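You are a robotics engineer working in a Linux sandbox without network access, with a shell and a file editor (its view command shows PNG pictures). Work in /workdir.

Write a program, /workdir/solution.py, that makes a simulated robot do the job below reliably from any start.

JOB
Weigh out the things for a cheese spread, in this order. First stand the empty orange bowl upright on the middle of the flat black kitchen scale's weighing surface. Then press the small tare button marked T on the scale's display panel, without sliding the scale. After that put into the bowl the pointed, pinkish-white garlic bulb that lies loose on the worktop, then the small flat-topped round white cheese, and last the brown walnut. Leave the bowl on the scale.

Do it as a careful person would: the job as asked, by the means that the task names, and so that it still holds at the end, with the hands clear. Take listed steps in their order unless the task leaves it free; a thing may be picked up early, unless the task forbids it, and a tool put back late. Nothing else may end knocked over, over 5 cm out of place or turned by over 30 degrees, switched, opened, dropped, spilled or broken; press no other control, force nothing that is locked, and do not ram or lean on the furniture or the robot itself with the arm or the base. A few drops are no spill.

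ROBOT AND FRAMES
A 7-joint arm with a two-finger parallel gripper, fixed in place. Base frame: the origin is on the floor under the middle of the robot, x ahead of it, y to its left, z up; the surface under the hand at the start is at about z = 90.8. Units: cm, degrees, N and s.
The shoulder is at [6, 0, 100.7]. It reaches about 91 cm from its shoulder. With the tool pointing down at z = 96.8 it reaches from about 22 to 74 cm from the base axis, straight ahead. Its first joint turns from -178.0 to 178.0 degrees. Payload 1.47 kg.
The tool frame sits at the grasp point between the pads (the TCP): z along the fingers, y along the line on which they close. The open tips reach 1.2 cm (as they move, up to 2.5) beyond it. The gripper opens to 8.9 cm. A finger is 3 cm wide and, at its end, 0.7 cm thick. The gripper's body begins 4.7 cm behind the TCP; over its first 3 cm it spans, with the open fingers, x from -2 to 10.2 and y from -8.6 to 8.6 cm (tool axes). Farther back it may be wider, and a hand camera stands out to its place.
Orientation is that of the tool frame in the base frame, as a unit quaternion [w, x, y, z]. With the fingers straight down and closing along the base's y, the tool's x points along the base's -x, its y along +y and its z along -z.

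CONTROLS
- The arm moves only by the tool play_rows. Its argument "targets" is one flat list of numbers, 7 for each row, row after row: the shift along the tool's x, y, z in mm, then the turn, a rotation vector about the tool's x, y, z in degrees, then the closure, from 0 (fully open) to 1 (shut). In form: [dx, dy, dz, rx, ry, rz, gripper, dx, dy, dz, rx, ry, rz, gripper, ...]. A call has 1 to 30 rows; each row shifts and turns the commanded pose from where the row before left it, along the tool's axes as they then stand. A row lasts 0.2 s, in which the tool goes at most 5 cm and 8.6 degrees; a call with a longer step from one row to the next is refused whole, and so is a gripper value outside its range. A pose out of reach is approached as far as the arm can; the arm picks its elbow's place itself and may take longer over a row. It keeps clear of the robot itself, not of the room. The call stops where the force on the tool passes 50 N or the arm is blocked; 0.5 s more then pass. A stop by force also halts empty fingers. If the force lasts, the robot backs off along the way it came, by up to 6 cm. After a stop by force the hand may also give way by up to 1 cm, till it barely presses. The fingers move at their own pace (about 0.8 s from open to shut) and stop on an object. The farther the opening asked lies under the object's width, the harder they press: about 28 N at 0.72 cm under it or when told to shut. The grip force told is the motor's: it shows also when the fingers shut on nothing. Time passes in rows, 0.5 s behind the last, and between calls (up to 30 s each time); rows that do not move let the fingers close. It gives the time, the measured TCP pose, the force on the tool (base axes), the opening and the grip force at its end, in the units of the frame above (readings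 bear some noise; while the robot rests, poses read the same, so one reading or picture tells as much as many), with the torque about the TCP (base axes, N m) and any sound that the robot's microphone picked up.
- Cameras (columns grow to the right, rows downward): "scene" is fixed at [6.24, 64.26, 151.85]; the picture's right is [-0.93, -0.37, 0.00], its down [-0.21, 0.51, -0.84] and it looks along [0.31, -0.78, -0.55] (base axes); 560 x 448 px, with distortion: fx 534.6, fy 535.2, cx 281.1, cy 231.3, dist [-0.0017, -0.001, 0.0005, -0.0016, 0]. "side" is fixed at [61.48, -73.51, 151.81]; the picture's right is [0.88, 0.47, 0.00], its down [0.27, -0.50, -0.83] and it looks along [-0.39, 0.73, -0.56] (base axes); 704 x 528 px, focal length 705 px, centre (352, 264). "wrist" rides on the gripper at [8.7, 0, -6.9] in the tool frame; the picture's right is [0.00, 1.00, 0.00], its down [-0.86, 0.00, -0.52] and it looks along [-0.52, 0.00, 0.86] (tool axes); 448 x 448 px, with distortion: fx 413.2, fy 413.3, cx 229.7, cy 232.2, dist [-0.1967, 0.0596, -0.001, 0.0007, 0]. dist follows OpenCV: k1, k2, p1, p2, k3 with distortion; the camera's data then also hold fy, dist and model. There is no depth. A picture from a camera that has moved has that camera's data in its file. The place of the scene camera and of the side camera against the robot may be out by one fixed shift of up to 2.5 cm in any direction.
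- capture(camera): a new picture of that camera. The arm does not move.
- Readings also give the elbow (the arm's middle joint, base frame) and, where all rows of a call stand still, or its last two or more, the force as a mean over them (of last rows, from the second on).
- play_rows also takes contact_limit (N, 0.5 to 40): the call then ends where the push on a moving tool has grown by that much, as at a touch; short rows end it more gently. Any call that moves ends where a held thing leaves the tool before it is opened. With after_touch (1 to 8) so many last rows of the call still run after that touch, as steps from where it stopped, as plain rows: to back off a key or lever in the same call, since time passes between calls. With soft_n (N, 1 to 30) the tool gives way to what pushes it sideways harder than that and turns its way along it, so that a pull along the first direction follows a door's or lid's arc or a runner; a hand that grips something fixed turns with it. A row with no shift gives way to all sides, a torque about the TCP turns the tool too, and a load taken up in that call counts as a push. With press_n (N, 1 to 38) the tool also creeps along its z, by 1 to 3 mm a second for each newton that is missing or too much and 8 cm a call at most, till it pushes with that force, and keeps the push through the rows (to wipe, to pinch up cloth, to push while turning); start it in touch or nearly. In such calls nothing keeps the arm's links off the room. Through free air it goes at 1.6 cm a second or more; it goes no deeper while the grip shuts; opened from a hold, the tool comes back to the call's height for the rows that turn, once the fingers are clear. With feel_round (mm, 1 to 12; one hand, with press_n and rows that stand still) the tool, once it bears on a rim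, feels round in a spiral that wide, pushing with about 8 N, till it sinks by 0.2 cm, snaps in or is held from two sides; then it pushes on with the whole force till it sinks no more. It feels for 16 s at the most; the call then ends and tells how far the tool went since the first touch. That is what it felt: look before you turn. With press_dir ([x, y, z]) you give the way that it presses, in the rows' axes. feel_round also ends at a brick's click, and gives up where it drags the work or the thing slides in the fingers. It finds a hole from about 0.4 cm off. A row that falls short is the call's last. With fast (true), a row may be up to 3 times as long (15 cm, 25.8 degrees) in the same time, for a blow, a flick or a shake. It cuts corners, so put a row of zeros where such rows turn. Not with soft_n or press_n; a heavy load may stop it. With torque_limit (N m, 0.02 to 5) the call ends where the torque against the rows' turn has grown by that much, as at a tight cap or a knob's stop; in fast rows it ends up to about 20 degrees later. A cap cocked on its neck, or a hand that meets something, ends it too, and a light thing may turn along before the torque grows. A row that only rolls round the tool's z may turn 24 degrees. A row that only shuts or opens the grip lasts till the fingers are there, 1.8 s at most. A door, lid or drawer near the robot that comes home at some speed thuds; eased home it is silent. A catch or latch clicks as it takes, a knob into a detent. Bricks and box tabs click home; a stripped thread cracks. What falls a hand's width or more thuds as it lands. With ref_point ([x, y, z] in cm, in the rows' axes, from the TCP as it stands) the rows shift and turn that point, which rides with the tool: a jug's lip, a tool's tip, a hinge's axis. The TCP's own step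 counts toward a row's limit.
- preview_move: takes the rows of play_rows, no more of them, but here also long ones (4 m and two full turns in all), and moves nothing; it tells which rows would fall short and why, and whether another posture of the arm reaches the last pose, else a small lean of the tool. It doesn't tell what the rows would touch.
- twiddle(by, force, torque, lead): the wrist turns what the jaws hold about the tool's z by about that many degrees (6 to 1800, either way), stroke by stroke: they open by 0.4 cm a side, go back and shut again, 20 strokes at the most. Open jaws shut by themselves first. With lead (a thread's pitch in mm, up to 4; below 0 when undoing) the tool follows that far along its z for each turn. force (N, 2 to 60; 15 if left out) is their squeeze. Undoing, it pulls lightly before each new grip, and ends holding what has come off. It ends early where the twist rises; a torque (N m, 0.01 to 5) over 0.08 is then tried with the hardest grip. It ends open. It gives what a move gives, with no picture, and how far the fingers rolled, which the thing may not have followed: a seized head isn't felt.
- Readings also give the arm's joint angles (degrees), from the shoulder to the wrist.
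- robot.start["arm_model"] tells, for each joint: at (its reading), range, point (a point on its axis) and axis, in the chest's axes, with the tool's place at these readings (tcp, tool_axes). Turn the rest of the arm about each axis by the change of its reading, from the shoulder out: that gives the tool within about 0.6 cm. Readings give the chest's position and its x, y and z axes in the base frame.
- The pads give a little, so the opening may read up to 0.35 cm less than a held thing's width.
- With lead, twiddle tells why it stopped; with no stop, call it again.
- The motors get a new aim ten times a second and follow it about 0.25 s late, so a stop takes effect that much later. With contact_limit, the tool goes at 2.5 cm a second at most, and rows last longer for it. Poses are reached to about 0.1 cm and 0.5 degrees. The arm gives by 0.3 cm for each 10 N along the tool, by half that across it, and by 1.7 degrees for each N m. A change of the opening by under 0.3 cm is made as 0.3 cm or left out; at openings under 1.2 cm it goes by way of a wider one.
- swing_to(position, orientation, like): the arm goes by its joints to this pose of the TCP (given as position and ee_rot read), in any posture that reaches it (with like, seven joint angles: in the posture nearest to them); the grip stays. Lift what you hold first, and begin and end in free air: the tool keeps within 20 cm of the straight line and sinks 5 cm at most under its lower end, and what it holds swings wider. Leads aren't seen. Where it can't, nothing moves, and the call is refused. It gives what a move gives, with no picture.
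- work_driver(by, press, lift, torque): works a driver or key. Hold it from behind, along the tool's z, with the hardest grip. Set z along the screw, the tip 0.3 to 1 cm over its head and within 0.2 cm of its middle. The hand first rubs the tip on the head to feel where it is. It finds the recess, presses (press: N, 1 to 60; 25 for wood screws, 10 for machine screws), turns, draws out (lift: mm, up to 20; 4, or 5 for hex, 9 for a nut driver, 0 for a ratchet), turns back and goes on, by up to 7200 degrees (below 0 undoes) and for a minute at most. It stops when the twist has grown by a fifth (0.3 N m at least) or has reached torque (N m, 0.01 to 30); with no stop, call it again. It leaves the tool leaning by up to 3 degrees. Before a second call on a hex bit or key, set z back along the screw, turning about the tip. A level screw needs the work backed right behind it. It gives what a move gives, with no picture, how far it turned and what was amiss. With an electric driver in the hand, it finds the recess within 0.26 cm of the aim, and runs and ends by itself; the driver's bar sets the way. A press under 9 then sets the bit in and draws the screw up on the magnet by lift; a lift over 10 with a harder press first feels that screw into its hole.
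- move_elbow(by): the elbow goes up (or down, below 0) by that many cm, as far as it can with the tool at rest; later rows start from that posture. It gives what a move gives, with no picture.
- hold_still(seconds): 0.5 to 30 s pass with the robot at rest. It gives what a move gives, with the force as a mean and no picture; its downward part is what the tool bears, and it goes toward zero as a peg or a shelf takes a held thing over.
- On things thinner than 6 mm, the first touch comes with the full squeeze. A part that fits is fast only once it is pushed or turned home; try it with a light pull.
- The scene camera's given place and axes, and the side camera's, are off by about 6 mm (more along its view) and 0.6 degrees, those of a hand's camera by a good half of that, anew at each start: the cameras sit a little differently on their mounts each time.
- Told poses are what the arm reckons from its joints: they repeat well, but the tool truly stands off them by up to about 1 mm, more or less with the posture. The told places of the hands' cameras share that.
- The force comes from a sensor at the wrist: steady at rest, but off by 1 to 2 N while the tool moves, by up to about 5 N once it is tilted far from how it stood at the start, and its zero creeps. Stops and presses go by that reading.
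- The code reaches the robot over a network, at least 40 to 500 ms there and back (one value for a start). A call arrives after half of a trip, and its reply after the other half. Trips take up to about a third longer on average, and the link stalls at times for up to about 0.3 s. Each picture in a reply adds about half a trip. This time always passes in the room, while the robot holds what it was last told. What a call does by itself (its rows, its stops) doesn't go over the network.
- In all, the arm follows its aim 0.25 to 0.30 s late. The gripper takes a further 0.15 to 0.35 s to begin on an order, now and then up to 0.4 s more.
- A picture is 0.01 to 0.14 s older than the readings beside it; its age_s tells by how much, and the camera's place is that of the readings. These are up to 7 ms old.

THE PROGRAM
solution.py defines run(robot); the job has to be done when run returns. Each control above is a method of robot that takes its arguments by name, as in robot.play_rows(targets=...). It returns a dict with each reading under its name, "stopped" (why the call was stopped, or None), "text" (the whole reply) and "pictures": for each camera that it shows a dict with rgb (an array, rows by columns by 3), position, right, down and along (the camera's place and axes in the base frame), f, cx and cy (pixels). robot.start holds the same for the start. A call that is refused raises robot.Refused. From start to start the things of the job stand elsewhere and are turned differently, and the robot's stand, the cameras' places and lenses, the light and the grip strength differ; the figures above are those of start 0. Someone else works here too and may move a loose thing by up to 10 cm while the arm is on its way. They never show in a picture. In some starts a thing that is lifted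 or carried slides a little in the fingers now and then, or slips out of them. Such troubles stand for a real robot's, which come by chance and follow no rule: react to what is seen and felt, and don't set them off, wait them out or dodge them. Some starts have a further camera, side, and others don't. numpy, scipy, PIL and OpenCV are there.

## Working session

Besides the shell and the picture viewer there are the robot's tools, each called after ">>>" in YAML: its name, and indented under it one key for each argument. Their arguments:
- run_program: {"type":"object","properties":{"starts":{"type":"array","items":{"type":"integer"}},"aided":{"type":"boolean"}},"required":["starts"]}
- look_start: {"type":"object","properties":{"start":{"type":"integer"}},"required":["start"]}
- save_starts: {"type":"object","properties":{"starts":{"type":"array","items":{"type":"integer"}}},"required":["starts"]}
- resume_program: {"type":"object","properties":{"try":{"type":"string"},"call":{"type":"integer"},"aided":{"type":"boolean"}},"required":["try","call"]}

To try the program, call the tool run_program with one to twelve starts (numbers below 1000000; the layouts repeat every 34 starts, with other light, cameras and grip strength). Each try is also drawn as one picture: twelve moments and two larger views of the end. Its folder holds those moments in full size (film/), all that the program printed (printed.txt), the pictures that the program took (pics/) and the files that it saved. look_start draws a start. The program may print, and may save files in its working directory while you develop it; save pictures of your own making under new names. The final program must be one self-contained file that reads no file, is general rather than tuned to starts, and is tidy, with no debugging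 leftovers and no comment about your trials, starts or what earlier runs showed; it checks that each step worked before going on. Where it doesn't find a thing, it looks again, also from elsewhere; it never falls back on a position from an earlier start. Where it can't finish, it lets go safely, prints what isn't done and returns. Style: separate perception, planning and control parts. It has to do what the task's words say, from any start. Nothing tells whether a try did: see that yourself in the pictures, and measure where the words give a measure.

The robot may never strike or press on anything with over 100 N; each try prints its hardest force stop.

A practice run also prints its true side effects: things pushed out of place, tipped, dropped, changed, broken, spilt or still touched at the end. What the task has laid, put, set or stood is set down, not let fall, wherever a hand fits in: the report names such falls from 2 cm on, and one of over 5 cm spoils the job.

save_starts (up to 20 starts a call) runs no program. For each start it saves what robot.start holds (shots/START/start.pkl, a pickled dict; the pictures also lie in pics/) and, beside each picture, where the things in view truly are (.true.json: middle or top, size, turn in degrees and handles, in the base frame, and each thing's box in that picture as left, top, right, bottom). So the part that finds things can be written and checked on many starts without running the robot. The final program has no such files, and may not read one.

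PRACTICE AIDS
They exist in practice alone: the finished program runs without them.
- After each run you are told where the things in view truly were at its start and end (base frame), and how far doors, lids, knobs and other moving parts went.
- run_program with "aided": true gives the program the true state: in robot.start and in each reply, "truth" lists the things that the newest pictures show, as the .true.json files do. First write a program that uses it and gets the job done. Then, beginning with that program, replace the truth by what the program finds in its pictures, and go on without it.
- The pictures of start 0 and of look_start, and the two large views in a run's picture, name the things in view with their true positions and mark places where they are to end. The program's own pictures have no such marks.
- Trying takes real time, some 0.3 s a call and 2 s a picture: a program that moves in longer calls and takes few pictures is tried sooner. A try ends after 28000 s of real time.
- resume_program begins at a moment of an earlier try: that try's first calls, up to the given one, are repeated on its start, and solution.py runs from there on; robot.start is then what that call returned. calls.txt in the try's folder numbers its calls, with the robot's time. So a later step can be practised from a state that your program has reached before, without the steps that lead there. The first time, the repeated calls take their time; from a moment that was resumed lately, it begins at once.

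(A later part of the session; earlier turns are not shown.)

```bash
cd /workdir && cat dev/parts/d_planning.py dev/parts/e_control.py
```

```text
# =============================================================================
# Planning
# =============================================================================

# ---- Shapes -------------------------------------------------------------------

def solid(spacing, *sections):
    """Points that fill a body with rectangular sections (z, least x, most x, least y, most y)."""
    def steps(first, last, length):
        return np.linspace(first, last, 1 + int(np.ceil(abs(length) / spacing)))

    return np.array([(x, y, z) for first, last in zip(sections, sections[1:])
                     for z, x0, x1, y0, y1 in steps(first, last, last[0] - first[0])
                     for x, y in product(steps(x0, x1, x1 - x0), steps(y0, y1, y1 - y0))])


def revolved(profile):
    """Points on the surface of revolution through these (radius, height) pairs."""
    return np.array([radius * heading(angle) + height * UP for radius, height in profile for angle in range(0, 360, 15)])


HAND_BODY = np.vstack([
    solid(1.6, (-4.7, -2.0, 2.0, -4.0, 4.0), (-8.5, -3.0, 3.0, -5.5, 5.5), (-15.0, -3.8, 3.8, -5.0, 5.0)),
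    solid(1.6, (-5.3, 8.0, 10.2, -2.2, 2.2), (-9.0, 5.5, 11.4, -2.4, 2.4), (-14.0, 3.0, 6.0, -2.0, 2.0)),
    solid(1.6, (-7.5, -6.0, -3.0, -2.5, 2.5), (-10.0, -7.3, -3.0, -3.0, 3.0), (-13.0, -6.0, -3.0, -2.5, 2.5)),
    solid(2.2, (-15.0, -4.3, 4.3, -4.3, 4.3), (-29.0, -4.3, 4.3, -4.3, 4.3))])
BOWL_OUTSIDE = revolved([(1.0, 0.0), (2.8, 0.0), (4.0, 1.0), (5.0, 2.2), (5.8, 3.7), (6.4, 5.3), (6.85, BOWL_HEIGHT)])


def hand_points(opening):
    """Points that fill the hand, in the tool frame."""
    half, tip = opening / 2, fingertip_depth(opening)
    finger = np.vstack([
        solid(0.75, (tip, -1.5, 1.5, half, half + 0.7), (tip - 2.0, -1.5, 1.5, half, half + 0.9),
              (tip - 3.7, -1.5, 1.5, half, half + 1.4)),
        solid(1.4, (tip - 3.7, -1.5, 1.5, half, half + 1.6), (-6.0, -2.0, 2.0, half, half + 4.2), (-8.5, -2.0, 2.0, 4.0, 5.5))])
    return np.vstack([finger, finger * [1, -1, 1], HAND_BODY])


def thing_points(kind):
    """Points on a small thing as it lies, against its middle."""
    angles = np.radians(np.linspace(-89, 89, 13))
    return revolved(zip(kind.radius * np.cos(angles) ** kind.roundness,
                        kind.middle * np.sign(angles) * np.abs(np.sin(angles)) ** kind.roundness))


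class Terrain:
    """A height map of all that stands on the worktop, but for what is left out: "scale", "bowl" or a kind."""
    CELL, CORNER, SHAPE = 0.2, np.array([-50.0, -100.0]), (1050, 850)

    def __init__(self, scene, without=()):
        self.worktop = scene.worktop
        self.heights = np.zeros(self.SHAPE, np.float32)
        self.widened = {}
        # Tall things may carry thin parts, such as spoons, that stereo does not show.
        discs = [(point, 1.0, point[2] + 1.0 if point[2] < scene.worktop + 12 else scene.worktop + 34)
                 for point in scene.standing]
        discs += [(place, kind.radius, place[2] - kind.middle + kind.height)
                  for kind, place in scene.places.items() if kind not in without]
        if scene.scale is not None and "scale" not in without:
            (x0, y0), (x1, y1) = SCALE_CORNERS
            corners = scene.scale.place([(x0, y0, 0), (x1, y0, 0), (x1, y1, 0), (x0, y1, 0)])
            cv2.fillConvexPoly(self.heights, np.int32(self._cells(corners)), scene.scale.at[2])
        for middle, radius, top in sorted(discs, key=lambda disc: disc[2]):
            cv2.circle(self.heights, self._cells(middle).tolist(), round(radius / self.CELL), float(top), -1)
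        if scene.bowl is not None and "bowl" not in without:
            self._add_bowl(scene)

    def _cells(self, points):
        cells = np.rint((points[..., :2] - self.CORNER) / self.CELL).astype(int)
        return np.clip(cells, 0, np.array(self.SHAPE[::-1]) - 1)

    def _add_bowl(self, scene):
        offsets = np.array([(x, y, 0.0) for x, y in product(np.arange(-7, 7, self.CELL / 2), repeat=2)])
        radii = np.linalg.norm(offsets, axis=1)
        points = (offsets + np.outer(np.interp(radii, *BOWL_INSIDE.T), UP))[radii < BOWL_OUTSIDE[:, 0].max()]
        if scene.contents is not None:
            points = np.vstack([points, scene.contents])
        columns, rows = self._cells(scene.bowl + points).T
        np.maximum.at(self.heights, (rows, columns), scene.bowl[2] + points[:, 2])

    def rise(self, points, margin):
        """How far a cloud of points (the last two axes) has to go up to clear all things by a margin."""
        if margin not in self.widened:
            size = 1 + 2 * round(margin / self.CELL)
            self.widened[margin] = cv2.dilate(self.heights, cv2.getStructuringElement(cv2.MORPH_ELLIPSE, (size, size)))
        cells = self._cells(points)
        return (self.widened[margin][cells[..., 1], cells[..., 0]] + margin - points[..., 2]).max(-1)

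    def crowding(self, points):
        """A cost that grows as a cloud of points comes near a thing; infinite if it touches one."""
        for margin, cost in ((3.0, 0.0), (2.0, 0.3), (1.2, 1.0), (0.6, 2.5), (0.0, 6.0)):
            if self.rise(points, margin) <= 0:
                return cost
        return np.inf


# ---- Poses and routes ---------------------------------------------------------

FINGERS_DOWN = np.diag([1.0, -1.0, -1.0])
MOST_ROLL = 120


def hand_axes(yaw, lean=0.0, toward=0.0):
    """Tool axes with the camera on the side of the bearing yaw and the fingers leant toward another bearing."""
    return turn(lean * np.cross(heading(toward), UP)) @ turn(yaw * UP) @ FINGERS_DOWN


def roll_and_lean(pose):
    """A pose's turn about the vertical against the arm's direction, and its lean as the hand sees it."""
    axis = np.cross(-UP, pose.axes[:, 2])
    lean = axis * np.degrees(np.arccos(np.clip(-pose.axes[2, 2], -1, 1))) / max(np.linalg.norm(axis), 1e-9)
    yaw = bearing(turn(-lean) @ pose.axes[:, 0])
    return wrap(azimuth(pose.at) - yaw), turn(-yaw * UP) @ lean


def strain(pose):
    """A cost that grows toward the limits of the arm; infinite beyond them."""
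    outward, fingers = heading(azimuth(pose.at)), pose.axes[:, 2]
    aside = outward - (outward @ fingers) * fingers
    wrist = pose.at - WRIST_BEHIND * fingers - WRIST_ASIDE * aside / np.linalg.norm(aside) - SHOULDER
    stretch, roll = np.linalg.norm(wrist), abs(roll_and_lean(pose)[0])
    if not 22 < stretch < ARM_REACH or wrist @ outward < 8 or roll > MOST_ROLL + 15:
        return np.inf
    return 0.15 * max(0, stretch - ARM_REACH + 6, 27 - stretch) + 0.003 * roll + 0.05 * max(0, roll - MOST_ROLL + 20)


def best_first(options):
    """The feasible ones of these (cost, option) pairs, cheapest first."""
    return [option for cost, option in sorted(options, key=lambda pair: pair[0]) if np.isfinite(cost)]


def blend(start, goal, pull):
    """Closely spaced poses along the line between two poses, bent toward the robot by pull."""
    (first_roll, first_lean), (last_roll, last_lean) = roll_and_lean(start), roll_and_lean(goal)
    first_yaw, last_yaw = azimuth(start.at) - first_roll, azimuth(goal.at) - last_roll
    count = max((np.linalg.norm(goal.at - start.at) + 2 * pull) / 1.5,
                (abs(last_yaw - first_yaw) + np.linalg.norm(last_lean - first_lean)) / 6)
    poses = []
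    for share in np.linspace(0, 1, 2 + int(count)):
        at = start.at + share * (goal.at - start.at)
        axes = turn((first_yaw + share * (last_yaw - first_yaw)) * UP) @ turn(first_lean + share * (last_lean - first_lean))
        poses.append(Pose(at - pull * np.sin(np.pi * share) * heading(azimuth(at)), axes @ FINGERS_DOWN))
    return poses


def routes(terrain, start, goal, points, margin=2.4):
    """Paths to a goal that take these points of the tool frame over everything, the easiest first."""
    options = []
    for pull in (0, 8, 16, -8):
        poses = blend(start, goal, pull)
        clouds = np.array([pose.place(points) for pose in poses])
        heights = np.array([pose.at[2] for pose in poses])
        needed = heights + np.maximum(terrain.rise(clouds, margin), terrain.worktop + margin - clouds[..., 2].min(1))
        apart = np.abs(np.subtract.outer(*2 * [np.arange(len(poses))]))
        lifts = np.maximum((needed - 2.5 * np.maximum(apart - 1, 0)).max(1) - heights, 0)
        path = [pose.shifted(lift * UP) for pose, lift in zip(poses, lifts)] + [goal]
        within_reach = all(np.isfinite(strain(pose)) for pose in path[2:])
        options.append((lifts.max() + 0.6 * abs(pull) if within_reach else np.inf, path))
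    return best_first(options)


# ---- Where to look from -------------------------------------------------------

def ring_pose(bearing_from_shoulder, radius, tilt, height):
    at = SHOULDER * [1, 1, 0] + radius * heading(bearing_from_shoulder) + (ROUGH_WORKTOP + height) * UP
    return Pose(at, hand_axes(bearing_from_shoulder, tilt, bearing_from_shoulder))


def survey_rings(offset):
    """A ring of poses that shows the near worktop, and a denser one for the far part and for stereo."""
    return ([ring_pose(angle + offset, 39, 25, 37) for angle in range(85, -51, -27)],
            [ring_pose(angle + offset, 46 + 2.5 * (-1) ** i, 55, 40) for i, angle in enumerate(range(-45, 96, 10))])


def look_pose(target, distance, tilt, roll):
    axes = hand_axes(azimuth(target) - roll, tilt, azimuth(target))
    return Pose(target - axes @ (CAMERA_AT + distance * CAMERA_AIM), axes)


def look_poses(terrain, target, distance, tilt=None):
    """Free poses that show a place from above: from straight over it, then from other sides."""
    radius = level_distance(target, SHOULDER)
    tilt = np.clip(radius - 20, 8, max(28, radius - 35)) if tilt is None else tilt
    rolled = np.clip(1.2 * (radius - 35), 5, 45)
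    hand = hand_points(FULL_OPENING)
    for lean, roll in ((tilt, 0), (rolled, 75), (rolled, -75), (tilt + 16, 0), (tilt - 16, 0)):
        options = [look_pose(target, distance + farther, lean + steeper, roll)
                   for farther, steeper in product((0, 7, -5), (0, 10, -10))]
        yield from islice((pose for pose in options
                           if np.isfinite(strain(pose)) and terrain.rise(pose.place(hand), 3.0) < 0), 1)


def mark_pose(hover, scale, name, bowl_side):
    """The hand, held as it is, moved to see a mark of the scale past the bowl that it carries."""
    sight = np.array([-0.33, -0.12 * bowl_side, 0.94])
    return hover.shifted(scale.place(MARKS[name][0]) - hover.place(CAMERA_AT + 20.5 * sight))


# ---- Grips, presses and places ------------------------------------------------

RELEASE = 0.8               # how much the fingers open to let go in the bowl
RIM_CLEAR = 6.5             # how far back from a pinch the fingers are clear of the rim


@dataclass(frozen=True)
class Grip:
    pose: Pose
    opening: float          # on the way in
    hover: Pose             # just clear of the thing
    middle: np.ndarray      # the thing's middle, or the bowl's base, in the tool frame
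    points: np.ndarray      # the thing's shape in the tool frame
    width: float

    def shifted(self, shift):
        return replace(self, pose=self.pose.shifted(shift), hover=self.hover.shifted(shift))


def rim_grips(terrain, bowl):
    """Pinches on the bowl's rim, with the fingers along its wall."""
    opening, options = 4.2, []
    hand = hand_points(opening)
    for (radius, height, lean), side, way, pitch in product(BOWL_PINCHES, range(0, 360, 15), (-90, 90), (0, 20, -20)):
        axes = hand_axes(side + way, lean, side + 180) @ turn([0, pitch, 0])
        pose = Pose(bowl + radius * heading(side) + height * UP, axes)
        grip = Grip(pose, opening, pose.backed(RIM_CLEAR), pose.local(bowl), pose.local(bowl + BOWL_OUTSIDE), 0.9)
        crowding = terrain.crowding(np.vstack([pose.place(hand), grip.hover.place(hand)]))
        options.append((crowding + strain(pose) + strain(grip.hover) + 0.08 * abs(pitch) + 0.8 * height, grip))
    return best_first(options)


def bowl_settings(terrain, grip, foot):
    """Poses that stand the held bowl upright on a point."""
    options = []
    for yaw in range(0, 360, 15):
        axes = turn(yaw * UP) @ grip.pose.axes
        pose = Pose(foot - axes @ grip.middle, axes)
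        crowding = terrain.crowding(pose.place(hand_points(grip.opening)))
        options.append((crowding + strain(pose) + strain(pose.shifted(5 * UP)) + 0.003 * abs(wrap(yaw)), pose))
    return best_first(options)


def button_presses(terrain, scale):
    """Poses at which the shut fingertips just meet the tare button."""
    hand, options = hand_points(0.0), []
    for yaw, pitch in product(range(0, 360, 15), (0, 15, 30)):
        axes = hand_axes(yaw, pitch, yaw)
        pose = Pose(scale.place(BUTTON_AT) - axes @ [-1.3 * np.sign(pitch), 0, fingertip_depth(0.0)], axes)
        options.append((terrain.crowding(pose.place(hand)) + strain(pose) + 0.08 * pitch, pose))
    return best_first(options)


def thing_grips(terrain, kind, middle, blob):
    """Grips from above with a level line of closing, across the thing's narrow side where there is room."""
    shape, options = middle + thing_points(kind), []
    for yaw in range(0, 360, 15):
        width = blob.width_along(heading(yaw + 90), middle)
        opening = min(width + 2.4, FULL_OPENING)
        hand = hand_points(opening)
        for pitch in (0, 12, 24, 36, -12, -24):
            axes, lean, aside = hand_axes(yaw, pitch, yaw), np.radians(pitch), 0.02 * pitch
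            past_middle = (kind.middle - kind.tip_height - (1.5 - abs(aside)) * abs(np.sin(lean))) / np.cos(lean)
            pose = Pose(middle - axes @ [-aside, 0, fingertip_depth(width) - past_middle], axes)
            hover = pose.shifted((kind.height + 1.0 - kind.tip_height) * UP)
            cost = terrain.crowding(pose.place(hand)) + strain(pose) + strain(hover) + 0.03 * abs(pitch) + 1.5 * width
            options.append((cost, Grip(pose, opening, hover, pose.local(middle), pose.local(shape), width)))
    return best_first(options)


def bowl_places(terrain, bowl, grip, release, leave_room):
    """The lowest poses in the bowl for a held thing at which the fingers can still open, with their room to spare."""
    hand = hand_points(release) - grip.middle
    spots = np.array([(x, y, 0.0) for x, y in product(np.arange(-3.6, 3.7, 0.3), repeat=2) if np.hypot(x, y) < 3.7])
    outward = azimuth(bowl)
    wishes = np.linalg.norm(spots - 1.5 * heading(outward), axis=1) * (1.8 if leave_room else 0.0)
    held_pitch = -roll_and_lean(grip.pose)[1][1]
    options = []
    for roll, pitch in product(range(-105, 106, 15), (held_pitch, 0, 15, 30, 42)):
        axes = hand_axes(outward - roll, pitch, outward - roll)
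        for_hand = terrain.rise(bowl + spots[:, None] + hand @ axes.T, 0.2)
        for_thing = terrain.rise(bowl + spots[:, None] + (grip.points - grip.middle) @ axes.T, 0.0)
        heights = np.maximum(for_hand, for_thing)
        costs = heights + 0.7 * (heights - for_thing) + wishes
        best = costs.argmin()
        pose = Pose(bowl + spots[best] + heights[best] * UP - axes @ grip.middle, axes)
        cost = costs[best] + strain(pose) + strain(pose.shifted(8 * UP)) + (0.03 if leave_room else 0.008) * abs(pitch - held_pitch)
        options.append((cost, (pose, heights[best] - for_hand[best])))
    return best_first(options)


# =============================================================================
# Control
# =============================================================================

class Arm:
    """The robot's controls in terms of poses and openings."""
    MOST_ROWS = 30

    def __init__(self, robot):
        self.robot = robot
        self.reading = robot.start
        self.opening = FULL_OPENING         # as last asked for

    @property
    def pose(self):
        w, x, y, z = self.reading["ee_rot"]
        return Pose(np.array(self.reading["position"], float), Rotation.from_quat([x, y, z, w]).as_matrix())

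    @property
    def width(self):
        return float(self.reading["width"])

    @property
    def gripping(self):
        return self.reading["grasp_force"] > 1.2 and self.width > 0.1

    def picture(self):
        return self.robot.capture(camera="wrist")["pictures"]["wrist"]

    def _rows(self, poses):
        closure = float(np.clip(1 - self.opening / FULL_OPENING, 0, 1))
        return [[*(10 * last.local(pose.at)).tolist(),
                 *Rotation.from_matrix(last.axes.T @ pose.axes).as_rotvec(degrees=True).tolist(), closure]
                for last, pose in zip([self.pose] + poses, poses)]

    def _paced(self, path, step):
        """Poses along a path, a row apart, for rows that go this far at the most."""
        path = [self.pose] + path
        lengths = [max(np.linalg.norm(b.at - a.at) / step, a.angle_to(b) / 7.5, 1e-6) for a, b in zip(path, path[1:])]
        marks = np.r_[0, np.cumsum(lengths)]
        times = np.linspace(0, marks[-1], 1 + int(np.ceil(marks[-1])))[1:]
        places = np.array([np.interp(times, marks, column) for column in np.array([pose.at for pose in path]).T]).T
        turns = Slerp(marks, Rotation.from_matrix([pose.axes for pose in path]))(times).as_matrix()
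        return [Pose(at, axes) for at, axes in zip(places, turns)]

    def can_follow(self, path):
        picks = np.unique(np.linspace(0, len(path) - 1, self.MOST_ROWS).round().astype(int))
        try:
            reply = self.robot.preview_move(targets=sum(self._rows([path[i] for i in picks]), []))
        except self.robot.Refused:
            return False
        return "every row is in reach" in reply["text"]

    def play(self, path, step, **guard):
        """Move along a path; tell why the move was stopped, if it was."""
        rows = self._rows(self._paced(path, step))
        for first in range(0, len(rows), self.MOST_ROWS):
            self.reading = self.robot.play_rows(targets=sum(rows[first:first + self.MOST_ROWS], []), **guard)
            if self.reading["stopped"]:
                break
        return self.reading["stopped"]

    def follow(self, path, step):
        """Move along a path through free air to its end."""
        stopped = self.play(path, step)
        if not stopped and 0.35 < np.linalg.norm(self.pose.at - path[-1].at) < 1.5:
            stopped = self.play(path[-1:], step)
        if stopped or np.linalg.norm(self.pose.at - path[-1].at) > 1.5:
            raise Trouble(f"a move did not reach its end ({stopped or 'out of reach'})")

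    def feel_toward(self, goal, step, force, expected=0.0):
        """Move toward a pose until a touch, and tell how far short of it that was.

        A stop earlier than the expected distance is believed only if it comes again at the same place.
        """
        short = np.inf
        for _ in range(6):
            touched, before = self.play([goal], step, contact_limit=force), short
            short = float(np.linalg.norm(self.pose.at - goal.at))
            if not touched or short < expected or before - short < 0.25:
                break
        return short

    def set_opening(self, opening):
        """Bring the fingers to an opening; a small change goes by way of a wider one, as it would not be made exactly."""
        if 0.02 < abs(opening - self.opening) < 0.32 and opening < FULL_OPENING - 0.7:
            self.set_opening(max(opening, self.opening) + 0.35)
        self.opening = float(np.clip(opening, 0, FULL_OPENING))
        self.reading = self.robot.play_rows(targets=2 * self._rows([self.pose])[0])

    def close_gently(self, widest, narrowest, squeeze):
        """Close in small steps until the fingers meet something, then squeeze it by this much; tell if they hold."""
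        for opening in np.arange(min(widest, self.opening - 0.35), narrowest, -min(squeeze + 0.02, 0.33)):
            self.set_opening(opening)
            if self.gripping:
                break
        for _ in range(3):
            if self.gripping and self.width - self.opening < 0.75 * squeeze:
                self.set_opening(self.width - squeeze)
        return self.gripping

    def swing(self, pose):
        """Go to a pose high over the worktop in the arm's plain posture; tell if that could be done."""
        x, y, z, w = Rotation.from_matrix(pose.axes).as_quat().tolist()
        try:
            self.reading = self.robot.swing_to(position=pose.at.tolist(), orientation=[w, x, y, z],
                                               like=[azimuth(pose.at), -10, 0, 80, 0, 80, 0])
        except self.robot.Refused:
            return False
        return True
```

```bash
cd /workdir && cat dev/parts/f_job.py dev/debug.py
```

```text
# =============================================================================
# The job
# =============================================================================

class Job:
    ATTEMPTS = 5
    CENTRED = 0.7           # how near the middle of the scale the bowl has to stand

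    def __init__(self, robot):
        self.arm = Arm(robot)
        self.scene = Scene()
        self.mount = np.zeros(6)
        self.held = None            # the kind or "bowl", and its grip
        self.candidates = {}        # kind: further places where the last survey may have shown it
        self.surveys = 0
        self.presses = 0
        self.last_look = None       # the view of the bowl, and its place, when the last step was found done

    # ---- Getting about --------------------------------------------------------

    def view(self):
        return View(self.arm.picture(), self.arm.pose, self.arm.width, self.mount, self.held and self.held[1].points)

    def try_travel(self, goal, then=(), without=()):
        """Go to a pose over everything, if a route leads there and the poses that come next are in reach."""
        points = hand_points(self.arm.width)
        if self.held:
            points = np.vstack([points, self.held[1].points])
        for path in routes(Terrain(self.scene, without), self.arm.pose, goal, points)[:2]:
            if self.arm.can_follow(path + list(then)):
                self.arm.follow(path, 2.5 if self.held else 4.0)
                self.check_hold()
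                return True
        return False

    def travel_to_first(self, options, poses_of, without=()):
        """Go to the first pose of the first option that can be reached, and return that option."""
        for option in options[:12]:
            goal, *then = poses_of(option)
            if self.try_travel(goal, then, without):
                return option
        raise Trouble("no way to get there was found")

    def lift(self, height):
        self.arm.follow([self.arm.pose.shifted(height * UP)], 1.0)
        self.check_hold()

    def check_hold(self):
        if self.held and not self.arm.gripping:
            raise Trouble("it slipped from the fingers")

    def go_high(self, direction):
        """Take the hand high over the worktop, with the arm in its plain posture."""
        self.try_travel(ring_pose(azimuth(self.arm.pose.at), 42, 22, 36))
        if self.arm.pose.at[2] > self.scene.worktop + 30:
            self.arm.swing(ring_pose(direction, 42, 22, 36))

    # ---- Looking --------------------------------------------------------------

    def views_of(self, target, distance, tilt=None):
        """Pictures of a place from one side after another."""
        for pose in look_poses(Terrain(self.scene), target, distance, tilt):
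            if self.try_travel(pose):
                if self.arm.opening < FULL_OPENING:
                    self.arm.set_opening(FULL_OPENING)
                yield self.view()

    def sweep(self):
        """Pictures of the whole worktop, from other places each time: the near ones and the far ones."""
        if self.surveys:
            self.go_high(azimuth(self.arm.pose.at))
        offset = (0, -5, 6, -11)[self.surveys % 4]
        self.surveys += 1
        return [[self.view() for pose in ring if self.arm.swing(pose)] for ring in survey_rings(offset)]

    def survey(self):
        """Find the scale, measure the worktop's height and the camera's mounting on it, and map the rest."""
        near, far = self.sweep()
        z = ROUGH_WORKTOP + SCALE_HEIGHT
        found = [(view, find_scale(view, z)) for view in near + far]
        found = [(view, scale) for view, scale in found if scale]
        if not found:
            raise Trouble("the scale was not seen")
        scale = found[0][1]
        target = scale.place(BUTTON_AT / 3)
        self.scene = Scene(standing=standing_points(far, ROUGH_WORKTOP))
        self.go_high(azimuth(target))
        for view in islice(self.views_of(target, 32), 4):
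            found.append((view, find_scale(view, z)))
        marks = [mark for view, seen in found if seen for mark in find_marks(view, seen)]
        self.mount, scale, misfit = calibrate(marks, scale)
        if len(marks) < 7 or misfit > 1.5:
            raise Trouble("the views of the scale do not agree")
        for view in near + far:
            view.remount(self.mount)
        self.scene = Scene(scale.at[2] - SCALE_HEIGHT, scale, standing=self.scene.standing)
        self.note_places(near + far)
        self.scene.standing = fixed_points(self.scene)

    def note_places(self, views, kinds=KINDS):
        """Take the places of the loose things from a survey's pictures."""
        bowls = [foot for foot in (find_bowl(view, self.scene.worktop) for view in views) if foot is not None]
        if bowls:
            self.scene.bowl = np.median(bowls, axis=0)
        for kind in kinds:
            self.candidates[kind] = [place for place in rank_places(views, kind, self.scene.worktop)
                                     if lies_loose(self.scene, place)]
            self.next_candidate(kind)

    def next_candidate(self, kind):
        self.scene.places.pop(kind, None)
        if self.candidates[kind]:
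            self.scene.places[kind] = self.candidates[kind].pop(0)

    def look_at_scale(self):
        """Find the scale anew, and the bowl if it is in the picture; return the picture and the bowl seen in it."""
        scene = self.scene
        for view in self.views_of(scene.scale.place([1.0, -4.0, 2.0]), 33, 28):
            scale = find_scale(view, scene.scale.at[2])
            if scale:
                scene.scale = scale
                return view, self.see_bowl(view)
        for view in sum(self.sweep(), []):
            scene.scale = find_scale(view, scene.scale.at[2]) or scene.scale
        raise Trouble("the scale is not where it was")

    def see_bowl(self, view):
        """Note and return the place of the upright bowl, if this view shows it."""
        foot = find_bowl(view, self.scene.worktop)
        if foot is None or abs(foot[2] - self.scene.base_under(foot)) > 1.0:
            return None
        foot = fit_bowl(view, np.r_[foot[:2], self.scene.base_under(foot)])
        if foot is not None:
            self.scene.bowl = foot
        return foot

    def locate_bowl(self):
        for _ in range(2):
            if self.scene.bowl is not None:
                for view in self.views_of(self.scene.bowl + 4 * UP, 34):
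                    if self.see_bowl(view) is not None:
                        return
            self.note_places(sum(self.sweep(), []), ())
        raise Trouble("the bowl was not found standing upright")

    def nearest_sighting(self, view, kind, place):
        """The blob of this kind that is nearest to a place, not farther than a thing may have been moved."""
        z = self.scene.base_under(place) + kind.middle
        blobs = [blob for blob in sightings(view, kind, z - kind.middle)
                 if level_distance(blob.at(z), place) < 14 and lies_loose(self.scene, blob.at(z))]
        return min(blobs, key=lambda blob: level_distance(blob.at(z), place), default=None)

    def confirm(self, kind):
        """Look at a thing from above until two views agree on its place; return the steeper one's blob."""
        scene, blobs = self.scene, []
        for view in self.views_of(scene.places[kind], 30):
            blob = self.nearest_sighting(view, kind, scene.places[kind])
            if blob:
                z = scene.base_under(blob.at(scene.worktop + kind.middle)) + kind.middle
                for other in blobs:
                    middle, miss = triangulate([other, blob], z)
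                    if miss < 0.5 and -1.2 < middle[2] - z < 2.0:
                        scene.places[kind] = np.r_[middle[:2], z]
                        return min((other, blob), key=lambda one: one.view.rays(one.pixel)[2])
                blobs.insert(0, blob)
        return None

    def locate(self, kind):
        for sweeps_left in (2, 1, 0):
            while kind in self.scene.places:
                blob = self.confirm(kind)
                if blob:
                    return blob
                self.next_candidate(kind)
            if sweeps_left:
                self.note_places(sum(self.sweep(), []), (kind,))
        raise Trouble("it was not found on the worktop")

    # ---- Taking and letting go ------------------------------------------------

    def reach_in(self, grip):
        if self.arm.feel_toward(grip.pose, 0.3, 3.0, expected=0.5) > 0.6:
            raise Trouble("the fingers met something on the way in")

    def set_down(self, pose, beyond, force):
        """Lower the held thing to a pose, or a little beyond, until it is borne; tell how far above that it ended."""
        if self.arm.feel_toward(pose.shifted(1.2 * UP), 0.3, force + 1.0) < 0.4:
            self.arm.feel_toward(pose.shifted(-beyond * UP), 0.08, force, expected=beyond + 0.8)
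        self.check_hold()
        return self.arm.pose.at[2] - pose.at[2]

    def let_go(self):
        """Open the fingers just enough, and draw them back."""
        (thing, grip), self.held = self.held, None
        if thing == "bowl":
            self.arm.set_opening(grip.opening)
            self.arm.follow([self.arm.pose.backed(RIM_CLEAR)], 1.0)
        else:
            self.arm.set_opening(self.arm.width + RELEASE)
            self.arm.follow([self.arm.pose.shifted(1.2 * UP)], 0.3)
            self.arm.set_opening(self.arm.opening + 0.6)
            self.lift(5.0)

    def note_release(self):
        """Expect the held thing to be found below the hand."""
        thing, grip = self.held
        below = self.arm.pose.place(grip.middle)
        below[2] = self.scene.base_under(below)
        if thing == "bowl":
            self.scene.bowl = below
        else:
            self.scene.places[thing] = below + thing.middle * UP

    def recover(self):
        """Put back whatever is still held, and get the hand clear."""
        if self.held and self.arm.gripping:
            try:
                taken = self.held[1].pose
                self.try_travel(taken.shifted(3 * UP))
                self.set_down(self.arm.pose.shifted((taken.at[2] - self.arm.pose.at[2]) * UP), 1.0, 2.0)
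            except Trouble as trouble:
                print(f"Putting back: {trouble}.")
        if self.held:
            self.note_release()
            self.let_go()
        elif self.arm.pose.at[2] < self.scene.worktop + 15:
            self.arm.set_opening(max(self.arm.opening, self.arm.width + 1.0))
            self.lift(6.0)

    # ---- The steps, and their checks ------------------------------------------

    def stand_bowl(self):
        scene, arm = self.scene, self.arm
        self.locate_bowl()
        grips = rim_grips(Terrain(scene, ("bowl",)), scene.bowl)
        grip = self.travel_to_first(grips, lambda grip: (grip.hover.backed(6.0), grip.pose))
        arm.set_opening(grip.opening)
        for back in (6.0, 0.0):
            arm.follow([grip.hover.backed(back)], 2.0)
            foot = fit_bowl(self.view(), scene.bowl)
            if foot is None:
                raise Trouble("the bowl is not where it was")
            grip, scene.bowl = grip.shifted(foot - scene.bowl), foot
        arm.follow([grip.hover], 1.0)
        self.reach_in(grip)
        arm.set_opening(1.8)
        arm.set_opening(0.0)
        if not arm.gripping or arm.width > 1.4:
            arm.set_opening(grip.opening)
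            raise Trouble("the rim is not between the fingers")
        self.held, scene.bowl = ("bowl", grip), None
        self.lift(2.5)

        settings = bowl_settings(Terrain(scene), grip, scene.scale.at)
        setting = self.travel_to_first(settings, lambda pose: (pose.shifted(2.6 * UP), pose))
        if not any(self.sees_mark(setting, name) for name in ("brand", "display")):
            raise Trouble("the scale is not where it was")
        self.travel_to_first([setting], lambda pose: (pose.shifted(2.6 * UP),))
        self.set_down(setting, 1.0, 2.0)
        self.note_release()
        self.let_go()

    def sees_mark(self, setting, name):
        """Whether, with the bowl in the hand, a mark of the scale is found at its place."""
        scale = self.scene.scale
        if not self.try_travel(mark_pose(setting, scale, name, np.sign(self.held[1].middle[1]))):
            return False
        view = self.view()
        pixel = find_mark(view, scale, name)
        return pixel is not None and level_distance(view.on_level(pixel, scale.at[2]), scale.place(MARKS[name][0])) < 0.7

    def bowl_is_centred(self):
        _, foot = self.look_at_scale()
        return foot is not None and level_distance(foot, self.scene.scale.at) < self.CENTRED

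    def press_tare(self):
        force = min(3.0 * 1.8 ** self.presses, 30.0)
        self.arm.set_opening(0.0)
        presses = button_presses(Terrain(self.scene, ("scale",)), self.scene.scale)
        press = self.travel_to_first(presses, lambda pose: (pose.shifted(3 * UP), pose))
        self.arm.feel_toward(press.shifted(0.8 * UP), 0.3, 3.0)
        self.presses += 1
        self.arm.feel_toward(press.shifted(-(BUTTON_TRAVEL + 0.5 + 0.03 * force) * UP), 0.08, force, expected=1.1 + 0.03 * force)
        self.lift(4.0)

    def is_tared(self):
        view, foot = self.look_at_scale()
        self.last_look = view, foot
        return self.presses > 0 and foot is not None and display_shows_zero(view, self.scene.scale)

    def add(self, kind):
        self.take(kind)
        scene, arm, grip = self.scene, self.arm, self.held[1]
        places = bowl_places(Terrain(scene), scene.bowl, grip, arm.width + RELEASE, leave_room=kind is GARLIC)

        def over_bowl(pose):
            return pose.shifted((scene.bowl[2] + BOWL_HEIGHT + 2.5 - pose.place(grip.points)[:, 2].min()) * UP)

        pose, spare = self.travel_to_first(places, lambda place: (over_bowl(place[0]), place[0]))
        foot = fit_bowl(self.view(), scene.bowl)
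        if foot is None:
            raise Trouble("the bowl is not where it was")
        pose, scene.bowl = pose.shifted(foot - scene.bowl), foot
        arm.follow([over_bowl(pose)], 1.0)
        if self.set_down(pose, min(spare + 0.2, 1.0), 1.2) > 3.0:
            raise Trouble("something is in the way over the bowl")
        self.let_go()

    def take(self, kind):
        scene, arm = self.scene, self.arm
        blob = self.locate(kind)
        without = (kind, "scale") if scene.over_scale(scene.places[kind]) else (kind,)
        grips = thing_grips(Terrain(scene, without), kind, scene.places[kind], blob)
        grip = self.travel_to_first(grips, lambda grip: (grip.hover.shifted(4 * UP), grip.pose))
        for above in (4.0, 0.0):
            arm.follow([grip.hover.shifted(above * UP)], 2.0)
            place = scene.places[kind]
            shift = closer_look(self.view(), kind, place)
            if shift is None:
                raise Trouble("it is not where it was")
            grip, scene.places[kind] = grip.shifted(shift), place + shift
            if arm.opening != grip.opening:
                arm.set_opening(grip.opening)
        arm.follow([grip.hover], 1.0)
        self.reach_in(grip)
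        if not arm.close_gently(grip.width + 0.5, max(kind.least_width, grip.width - 1.5), kind.squeeze):
            arm.set_opening(grip.opening)
            raise Trouble("the fingers closed on nothing")
        self.held = kind, grip
        del scene.places[kind]
        self.lift(2.5)

    def is_in_bowl(self, kind):
        view, foot = self.look_at_scale()
        if foot is None or changed_area(*self.last_look, view, foot) < kind.radius ** 2:
            return False
        self.last_look = view, foot
        self.scene.places.pop(kind, None)
        self.scene.contents = pale_contents(view, foot, 3.8 if kind is GARLIC else 4.8, 2.4)
        return True

    # ---- Running them ---------------------------------------------------------

    def attempt(self, action, what):
        """Run an action; after a trouble, tell of it and get the hand free.  Return what the action gave."""
        try:
            return action()
        except (Trouble, self.arm.robot.Refused) as trouble:
            print(f"To {what}: {trouble}.")
        try:
            self.recover()
        except (Trouble, self.arm.robot.Refused) as trouble:
            print(f"To get clear: {trouble}.")
        return None

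    def achieve(self, what, action, check):
        for _ in range(self.ATTEMPTS):
            self.attempt(action, what)
            if self.attempt(check, what):
                return True
        return False

    def run(self):
        steps = [("find the scale", self.survey, lambda: self.scene.scale is not None),
                 ("stand the bowl on the middle of the scale", self.stand_bowl, self.bowl_is_centred),
                 ("press the tare button", self.press_tare, self.is_tared)]
        steps += [(f"put the {kind.name} into the bowl", partial(self.add, kind), partial(self.is_in_bowl, kind))
                  for kind in (GARLIC, CHEESE, WALNUT)]
        for number, step in enumerate(steps):
            if not self.achieve(*step):
                print("Not done: " + "; ".join(what for what, _, _ in steps[number:]) + ".")
                return
        print("Done: the bowl stands on the tared scale with the garlic, the cheese and the walnut in it.")


def run(robot):
    Job(robot).run()


# ---------------- development tracing (not part of the final program)
import pickle as _pickle, time as _time
np.set_printoptions(precision=2, suppress=True, linewidth=200)
import builtins as _b
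_F = []


def _p(*a):
    _F.append(' '.join(str(x) for x in a))


def print(*a):
    _p('!!', *a); _b.print(*a)


_LOG = []
_TRUTH = {}
_JAR = []
_STD = ('t', 'position', 'ee_rot', 'force', 'wrist_torque', 'width', 'grasp_force', 'joint angles', 'elbow', 'chest position', 'chest axes', "joints allow a turn about the tool's z of")


class _Spy:
    def __init__(self, robot):
        self._r = robot; self.start = robot.start; self.Refused = robot.Refused; self.n = 0

    def __getattr__(self, name):
        def call(**k):
            self.n += 1
            try:
                r = getattr(self._r, name)(**k)
            except self._r.Refused as e:
                _p('      [%d] REFUSED' % self.n, name, str(e)[:200]); raise
            for t in r.get('truth') or []:
                if t['name'] == 'garlic' and (t['centre'][:2] in _JAR or (not _TRUTH.get('go') and t.get('tilt') != 16)):
                    _JAR.append(t['centre'][:2]); continue
                _TRUTH[t['name']] = t
            if name == 'preview_move':
                if 'every row is in reach' not in r['text']: _p('      [%d] preview:' % self.n, r['text'][:300].replace('\n', ' | '))
            elif name != 'capture':
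                extra = [l[:150] for l in r['text'].split('\n') if l.split(':')[0] not in _STD and not l.startswith('mean force')]
                if name != 'swing_to' or extra:
                    _p('      [%d] %s n=%d %s t=%.1f p=%s F=%s w=%.2f(%.2f) gf=%.1f J3=%s %s' % (self.n, name[:4], len(k.get('targets', ())) // 7, k.get('contact_limit', ''), r['t'], r['position'], r['force'], r['width'], 8.9 * (1 - k['targets'][-1]) if 'targets' in k else 0, r['grasp_force'], round(r['joint angles'][2]), extra or ''))
            return r
        return call


def _fmt(v):
    if isinstance(v, Pose): return 'Pose(%s roll %.0f lean %s)' % (v.at, *roll_and_lean(v))
    if isinstance(v, Grip): return 'Grip(%s w %.2f)' % (_fmt(v.pose), v.width)
    if isinstance(v, Kind): return v.name
    if isinstance(v, (View, Blob, Job, Scene, Terrain)): return type(v).__name__
    if isinstance(v, (tuple, list)): return '(' + ', '.join(_fmt(x) for x in v[:3]) + ')'
    if isinstance(v, np.ndarray) and v.size > 12: return 'array%s' % (v.shape,)
    if isinstance(v, float): return '%.2f' % v
    return '' if callable(v) else str(v)


def _trace(owner, name, enter=False):
    f = owner[name] if isinstance(owner, dict) else getattr(owner, name)
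    def g(*a, **k):
        if enter: _p('>>', name, *[_fmt(x) for x in a[1:]])
        r = f(*a, **k)
        if not enter or r is not None: _p('   =', name, _fmt(r))
        return r
    if isinstance(owner, dict): owner[name] = g
    else: setattr(owner, name, g)


for _n in 'survey sweep stand_bowl press_tare add take let_go recover locate look_at_scale bowl_is_centred is_tared is_in_bowl'.split(): _trace(Job, _n, True)
for _n in 'travel_to_first set_down sees_mark see_bowl'.split(): _trace(Job, _n)
for _n in 'closer_look changed_area calibrate triangulate'.split(): _trace(globals(), _n)
_view = Job.view


def _logged_view(self):
    picture = self.arm.picture()
    _LOG.append(dict(picture=picture, reading={k: v for k, v in self.arm.reading.items() if k != 'pictures'}, mount=self.mount, held=self.held and self.held[1].points, truth=dict(_TRUTH), worktop=self.scene.worktop))
    if self.surveys and len(_LOG) > 21:
        _TRUTH['go'] = self.presses
        _p('      pic', len(_LOG) - 1, *['%s %s/%s' % (n[:6], _TRUTH[n]['centre'], _TRUTH[n].get('tilt')) for n in ('cereal bowl', 'garlic', 'goat cheese', 'walnut') if n in _TRUTH])
    return View(picture, self.arm.pose, self.arm.width, self.mount, self.held and self.held[1].points)


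Job.view = _logged_view


def run(robot):
    job = Job(_Spy(robot))
    try:
        job.run()
    finally:
        s = job.scene
        print('END t', job.arm.reading['t'], 'worktop %.2f' % s.worktop, 'scale', s.scale and s.scale.at, 'bowl', s.bowl, 'cpu %.0f' % _time.process_time())
        open('trace.txt', 'w').write('\n'.join(_F) + '\n')
        _pickle.dump(dict(log=_LOG, standing=s.standing), open('log.pkl', 'wb'))
```

```bash
cd /workdir && ls runs | tail -30 && cat dev/tr.sh dev/show.py dev/data.py dev/t_place.py dev/t_cont.py && dev/tr.sh 012_start1 | tail -70
```

```text
003_start0
004_start0
005_start0
006_start0
007_start1
007_start14
007_start2
007_start3
007_start6
007_start7
008_start12
008_start19
008_start27
008_start31
008_start32
008_start33
009_start0
010_start0
011_start0
011_start13
011_start24
012_start1
012_start19
012_start31
012_start33
#!/bin/bash
# condensed trace
cut -c1-220 /workdir/runs/$1/trace.txt | sed 's/\[\?"\?stopped in row \([0-9]*\): the force on the tool changed.*/TOUCH \1/' | grep -v "^      \[[0-9]*\] play n=[0-9]*  t=.*gf=0.[0-3] J3=[-0-9]* $"
import sys; sys.path.insert(0,'dev')
from data import *
ims=[]
for a in sys.argv[1:]:
    if '_' in a: run=a; log=pickle.load(open(f'runs/{a}/log.pkl','rb'))['log']; continue
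    lo,hi=(a.split('-')*2)[:2]
    for i in range(int(lo),min(int(hi)+1,len(log))):
        im=log[i]['picture']['rgb'][...,:3].copy(); cv2.putText(im,f'{run[4:]} {i}',(5,22),0,0.7,(255,255,0),2); ims.append(im)
mont(ims,min(len(ims),4 if len(ims)<=8 else 6),W=1500)
import sys,glob,pickle,types; import numpy as np, cv2
from scipy.spatial.transform import Rotation as Rot
def load(parts='ab'):
    src=''.join(open(f).read() for f in sorted(glob.glob('dev/parts/*.py')) if f.split('/')[-1][0] in parts)
    open('/tmp/sol_dev.py','w').write(src); sys.path.insert(0,'/tmp'); import sol_dev; return sol_dev
def views(S,f):
    log=pickle.load(open(f,'rb')); th={}; V=[]
    for r in log:
        for t in r['truth'] or []:
            if t['name']=='garlic' and t['tilt']!=16: continue
            th.setdefault(t['name'],t)
        w,x,y,z=r['ee_rot']
        if 'wrist' in r['pictures']: V.append(S.View(r['pictures']['wrist'],S.Pose(np.array(r['position']),Rot.from_quat([x,y,z,w]).as_matrix()),r['width']))
    return V,th,th['cereal bowl']['foot_top_z'][0]
LOGS=sorted(glob.glob('runs/00[78]_*/log.pkl'))
def mont(ims,n,out='dev/m1.png',W=1750):
    ims=list(ims)
    while len(ims)%n: ims.append(ims[0]*0)
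    m=np.vstack([np.hstack(ims[i:i+n]) for i in range(0,len(ims),n)]); f=min(1,W/m.shape[1])
    cv2.imwrite(out,cv2.resize(m,None,fx=f,fy=f,interpolation=cv2.INTER_AREA)[...,::-1])
def newviews(S,run):
    d=pickle.load(open(f'runs/{run}/log.pkl','rb')); V=[]
    for e in d['log']:
        r=e['reading']; w,x,y,z=r['ee_rot']
        v=S.View(e['picture'],S.Pose(np.array(r['position']),Rot.from_quat([x,y,z,w]).as_matrix()),r['width'],d['log'][-1]['mount'],e['held']); v.truth=e['truth']; V.append(v)
    return V,d['log'][-1]['worktop'],d['standing']
import sys,time; sys.path.insert(0,'dev')
from data import *
S=load('abcd'); np.set_printoptions(precision=2,suppress=True,linewidth=200)
class B:
    def width_along(s,d,m): return 6.0
for off in (0,0.8,1.4):
    sc=S.Scene(91.0,S.scale_frame(52,0,92.8,-90),np.array([52,0,92.8]))
    g=np.array([(x,y,0) for x in np.arange(-2.3,2.3,.1) for y in np.arange(-2.3,2.3,.1) if np.hypot(x,y)<2.3]); g[:,2]=3.8+np.sqrt(2.3**2-g[:,0]**2-g[:,1]**2); g[:,0]+=off
    sc.contents=g; T=S.Terrain(sc)
    grip=S.thing_grips(T,S.CHEESE,np.array([45,-30,92.5]),B())[0]
    t0=time.time(); P=S.bowl_places(T,sc.bowl,grip,6.7,False); print(off,time.time()-t0)
    for p,sp in P[:4]: print('  ',p.place(grip.middle)-sc.bowl,S.roll_and_lean(p),sp)
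import sys; sys.path.insert(0,'dev')
from data import *
S=load('abcd'); np.set_printoptions(precision=2,suppress=True,linewidth=200)
V,z,st=newviews(S,'010_start0'); ims=[]
for i in (39,45,51,57):
    v=V[i]; b=S.find_bowl(v,z); b[2]=z+1.8; b=S.fit_bowl(v,b)
    col,pts,ins=S.bowl_inside(v,b,3.8 if i==45 else 4.8)
    C=S.pale_contents(v,b,3.8 if i==45 else 4.8,2.4)
    m=np.zeros(ins.shape,np.uint8); idx=np.rint((C[:,:2]+8)/0.1).astype(int); m[idx[:,1],idx[:,0]]=1
    im=cv2.resize(col.clip(0,255).astype(np.uint8),None,fx=3,fy=3)
    cv2.drawContours(im,[c*3 for c in cv2.findContours(m,0,1)[0]],-1,(0,255,0),1)
    pal=(col[...,2]+5)/(col[...,0]+5)
    ims+= [im, cv2.resize(cv2.applyColorMap((pal*255).clip(0,255).astype(np.uint8),cv2.COLORMAP_JET)[...,::-1],None,fx=3,fy=3)]
    if len(C): print(i,C[:,:2].mean(0),len(C)*0.01)
mont(ims[0::2]+ims[1::2],4,W=1400)
>> is_in_bowl cheese
>> look_at_scale
      pic 47 cereal [28.4, 42.5, 96.3]/0 garlic [28.3, 42.7, 96.6]/16 goat c [53.8, -8.0, 92.5]/0 walnut [53.0, 6.4, 92.2]/46
   = see_bowl [28.25 42.39 92.86]
   = look_at_scale (View, [28.25 42.39 92.86])
   = changed_area 0.00
   = is_in_bowl False
>> add cheese
>> take cheese
>> locate cheese
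      pic 48 cereal [28.4, 42.5, 96.3]/0 garlic [28.3, 42.7, 96.6]/16 goat c [53.8, -8.0, 92.5]/0 walnut [53.0, 6.4, 92.2]/46
      pic 49 cereal [28.4, 42.5, 96.3]/0 garlic [28.3, 42.7, 96.6]/16 goat c [53.8, -8.0, 92.5]/0 walnut [53.0, 6.4, 92.2]/46
   = triangulate ([53.7  -7.95 92.45], 0.02)
   = locate Blob
   = travel_to_first Grip(Pose([53.7  -7.95 93.81] roll 6 lean [0. 0. 0.]) w 6.11)
      pic 50 cereal [28.4, 42.5, 96.3]/0 garlic [28.3, 42.7, 96.6]/16 goat c [53.8, -8.0, 92.5]/0 walnut [53.0, 6.4, 92.2]/46
   = closer_look [ 0.08 -0.05  0.  ]
      pic 51 cereal [28.4, 42.5, 96.3]/0 garlic [28.3, 42.7, 96.6]/16 goat c [53.8, -8.0, 92.5]/0 walnut [53.0, 6.4, 92.2]/46
   = closer_look [-0.41  0.06  0.  ]
      [200] play n=11 3.0 t=330.2 p=[53.43, -7.98, 93.8] F=[0.1, 0.1, 0.3] w=8.47(8.51) gf=0.0 J3=-5 
      [209] play n=2  t=344.3 p=[53.43, -7.97, 93.8] F=[-0.2, 0.5, 0.5] w=5.88(5.73) gf=4.7 J3=-5 
      [211] play n=2  t=347.8 p=[53.43, -7.99, 93.81] F=[-0.3, 0.0, 0.4] w=5.88(5.68) gf=5.1 J3=-5 
      [212] play n=3  t=349.3 p=[53.37, -7.96, 96.32] F=[0.1, 0.4, -0.4] w=5.88(5.68) gf=5.1 J3=-5 
      [214] play n=23  t=357.2 p=[27.19, 40.13, 105.75] F=[0.0, -0.1, -0.2] w=5.88(5.68) gf=5.3 J3=22 
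   = travel_to_first (Pose([ 27.06  40.03 100.9 ] roll -0 lean [  0. -30.   0.]), 0.16)
      pic 52 cereal [28.4, 42.5, 96.3]/0 garlic [28.3, 42.7, 96.6]/16 goat c [27.7, 41.0, 104.8]/30 walnut [53.0, 6.4, 92.2]/46
      [216] play n=1  t=358.9 p=[27.08, 40.05, 106.02] F=[0.0, 0.0, -0.4] w=5.88(5.68) gf=5.5 J3=22 
      [217] play n=14 2.2 t=362.6 p=[27.06, 40.05, 102.11] F=[-0.1, 0.1, -0.3] w=5.88(5.68) gf=5.2 J3=23 
      [218] play n=20 1.2 t=367.0 p=[27.12, 40.04, 100.88] F=[0.1, 0.1, 0.4] w=5.88(5.68) gf=4.7 J3=24 TOUCH 18
   = set_down -0.02
>> let_go
>> is_in_bowl cheese
>> look_at_scale
      pic 53 cereal [28.4, 42.5, 96.3]/0 garlic [29.0, 43.9, 96.7]/8 goat c [28.1, 40.6, 97.5]/53 walnut [53.0, 6.4, 92.2]/46
   = see_bowl [28.26 42.41 92.86]
   = look_at_scale (View, [28.26 42.41 92.86])
   = changed_area 70.51
   = is_in_bowl True
>> add walnut
>> take walnut
>> locate walnut
      pic 54 cereal [28.4, 42.5, 96.3]/0 garlic [29.0, 43.9, 96.7]/8 goat c [28.1, 40.6, 97.5]/53 walnut [53.0, 6.4, 92.2]/46
      pic 55 cereal [28.4, 42.5, 96.3]/0 garlic [29.0, 43.9, 96.7]/8 goat c [28.1, 40.6, 97.5]/53 walnut [53.0, 6.4, 92.2]/46
   = triangulate ([52.79  6.61 92.37], 0.01)
   = locate Blob
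   = travel_to_first Grip(Pose([52.79  6.61 93.99] roll -7 lean [0. 0. 0.]) w 2.89)
      pic 56 cereal [28.4, 42.5, 96.3]/0 garlic [29.0, 43.9, 96.7]/8 goat c [28.1, 40.6, 97.5]/53 walnut [53.0, 6.4, 92.2]/46
   = closer_look [ 0.24 -0.02  0.  ]
      pic 57 cereal [28.4, 42.5, 96.3]/0 garlic [29.0, 43.9, 96.7]/8 goat c [28.1, 40.6, 97.5]/53 walnut [53.0, 6.4, 92.2]/46
   = closer_look [ 0.1 -0.   0. ]
      [241] play n=12 3.0 t=400.2 p=[53.13, 6.63, 93.9] F=[0.6, 0.5, 0.3] w=5.25(5.29) gf=0.0 J3=7 
      [244] play n=2  t=405.4 p=[53.13, 6.63, 93.94] F=[0.0, 0.2, 0.3] w=3.08(2.73) gf=11.0 J3=7 
      [245] play n=3  t=406.9 p=[53.1, 6.63, 96.55] F=[0.0, -0.1, -0.3] w=3.08(2.73) gf=11.3 J3=7 
      [247] play n=20  t=413.7 p=[29.89, 45.75, 105.19] F=[0.3, 0.2, -0.1] w=3.08(2.73) gf=11.3 J3=35 
   = travel_to_first (Pose([ 29.76  45.71 102.34] roll 0 lean [0. 0. 0.]), 0.03)
      pic 58 cereal [28.4, 42.5, 96.3]/0 garlic [29.0, 43.9, 96.7]/8 goat c [28.1, 40.6, 97.5]/53 walnut [29.9, 45.5, 103.4]/46
      [249] play n=1  t=415.3 p=[29.77, 45.81, 105.28] F=[0.4, 0.5, -0.2] w=3.08(2.73) gf=11.0 J3=35 
      [250] play n=6 2.2 t=417.4 p=[29.82, 45.74, 103.54] F=[-0.1, 0.2, 0.1] w=3.08(2.73) gf=10.7 J3=35 
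      [251] play n=18 1.2 t=421.8 p=[29.85, 45.76, 102.08] F=[0.5, 0.4, -0.2] w=3.08(2.73) gf=11.4 J3=35 
   = set_down -0.26
>> let_go
>> is_in_bowl walnut
>> look_at_scale
      pic 59 cereal [28.4, 42.5, 96.3]/0 garlic [29.0, 43.9, 96.7]/8 goat c [28.1, 40.6, 97.5]/53 walnut [30.1, 46.4, 98.2]/33
   = see_bowl [28.24 42.42 92.86]
   = look_at_scale (View, [28.24 42.42 92.86])
   = changed_area 24.56
   = is_in_bowl True
!! Done: the bowl stands on the tared scale with the garlic, the cheese and the walnut in it.
!! END t 433.7 worktop 91.06 scale [28.42 42.39 92.86] bowl [28.24 42.42 92.86] cpu 26
```

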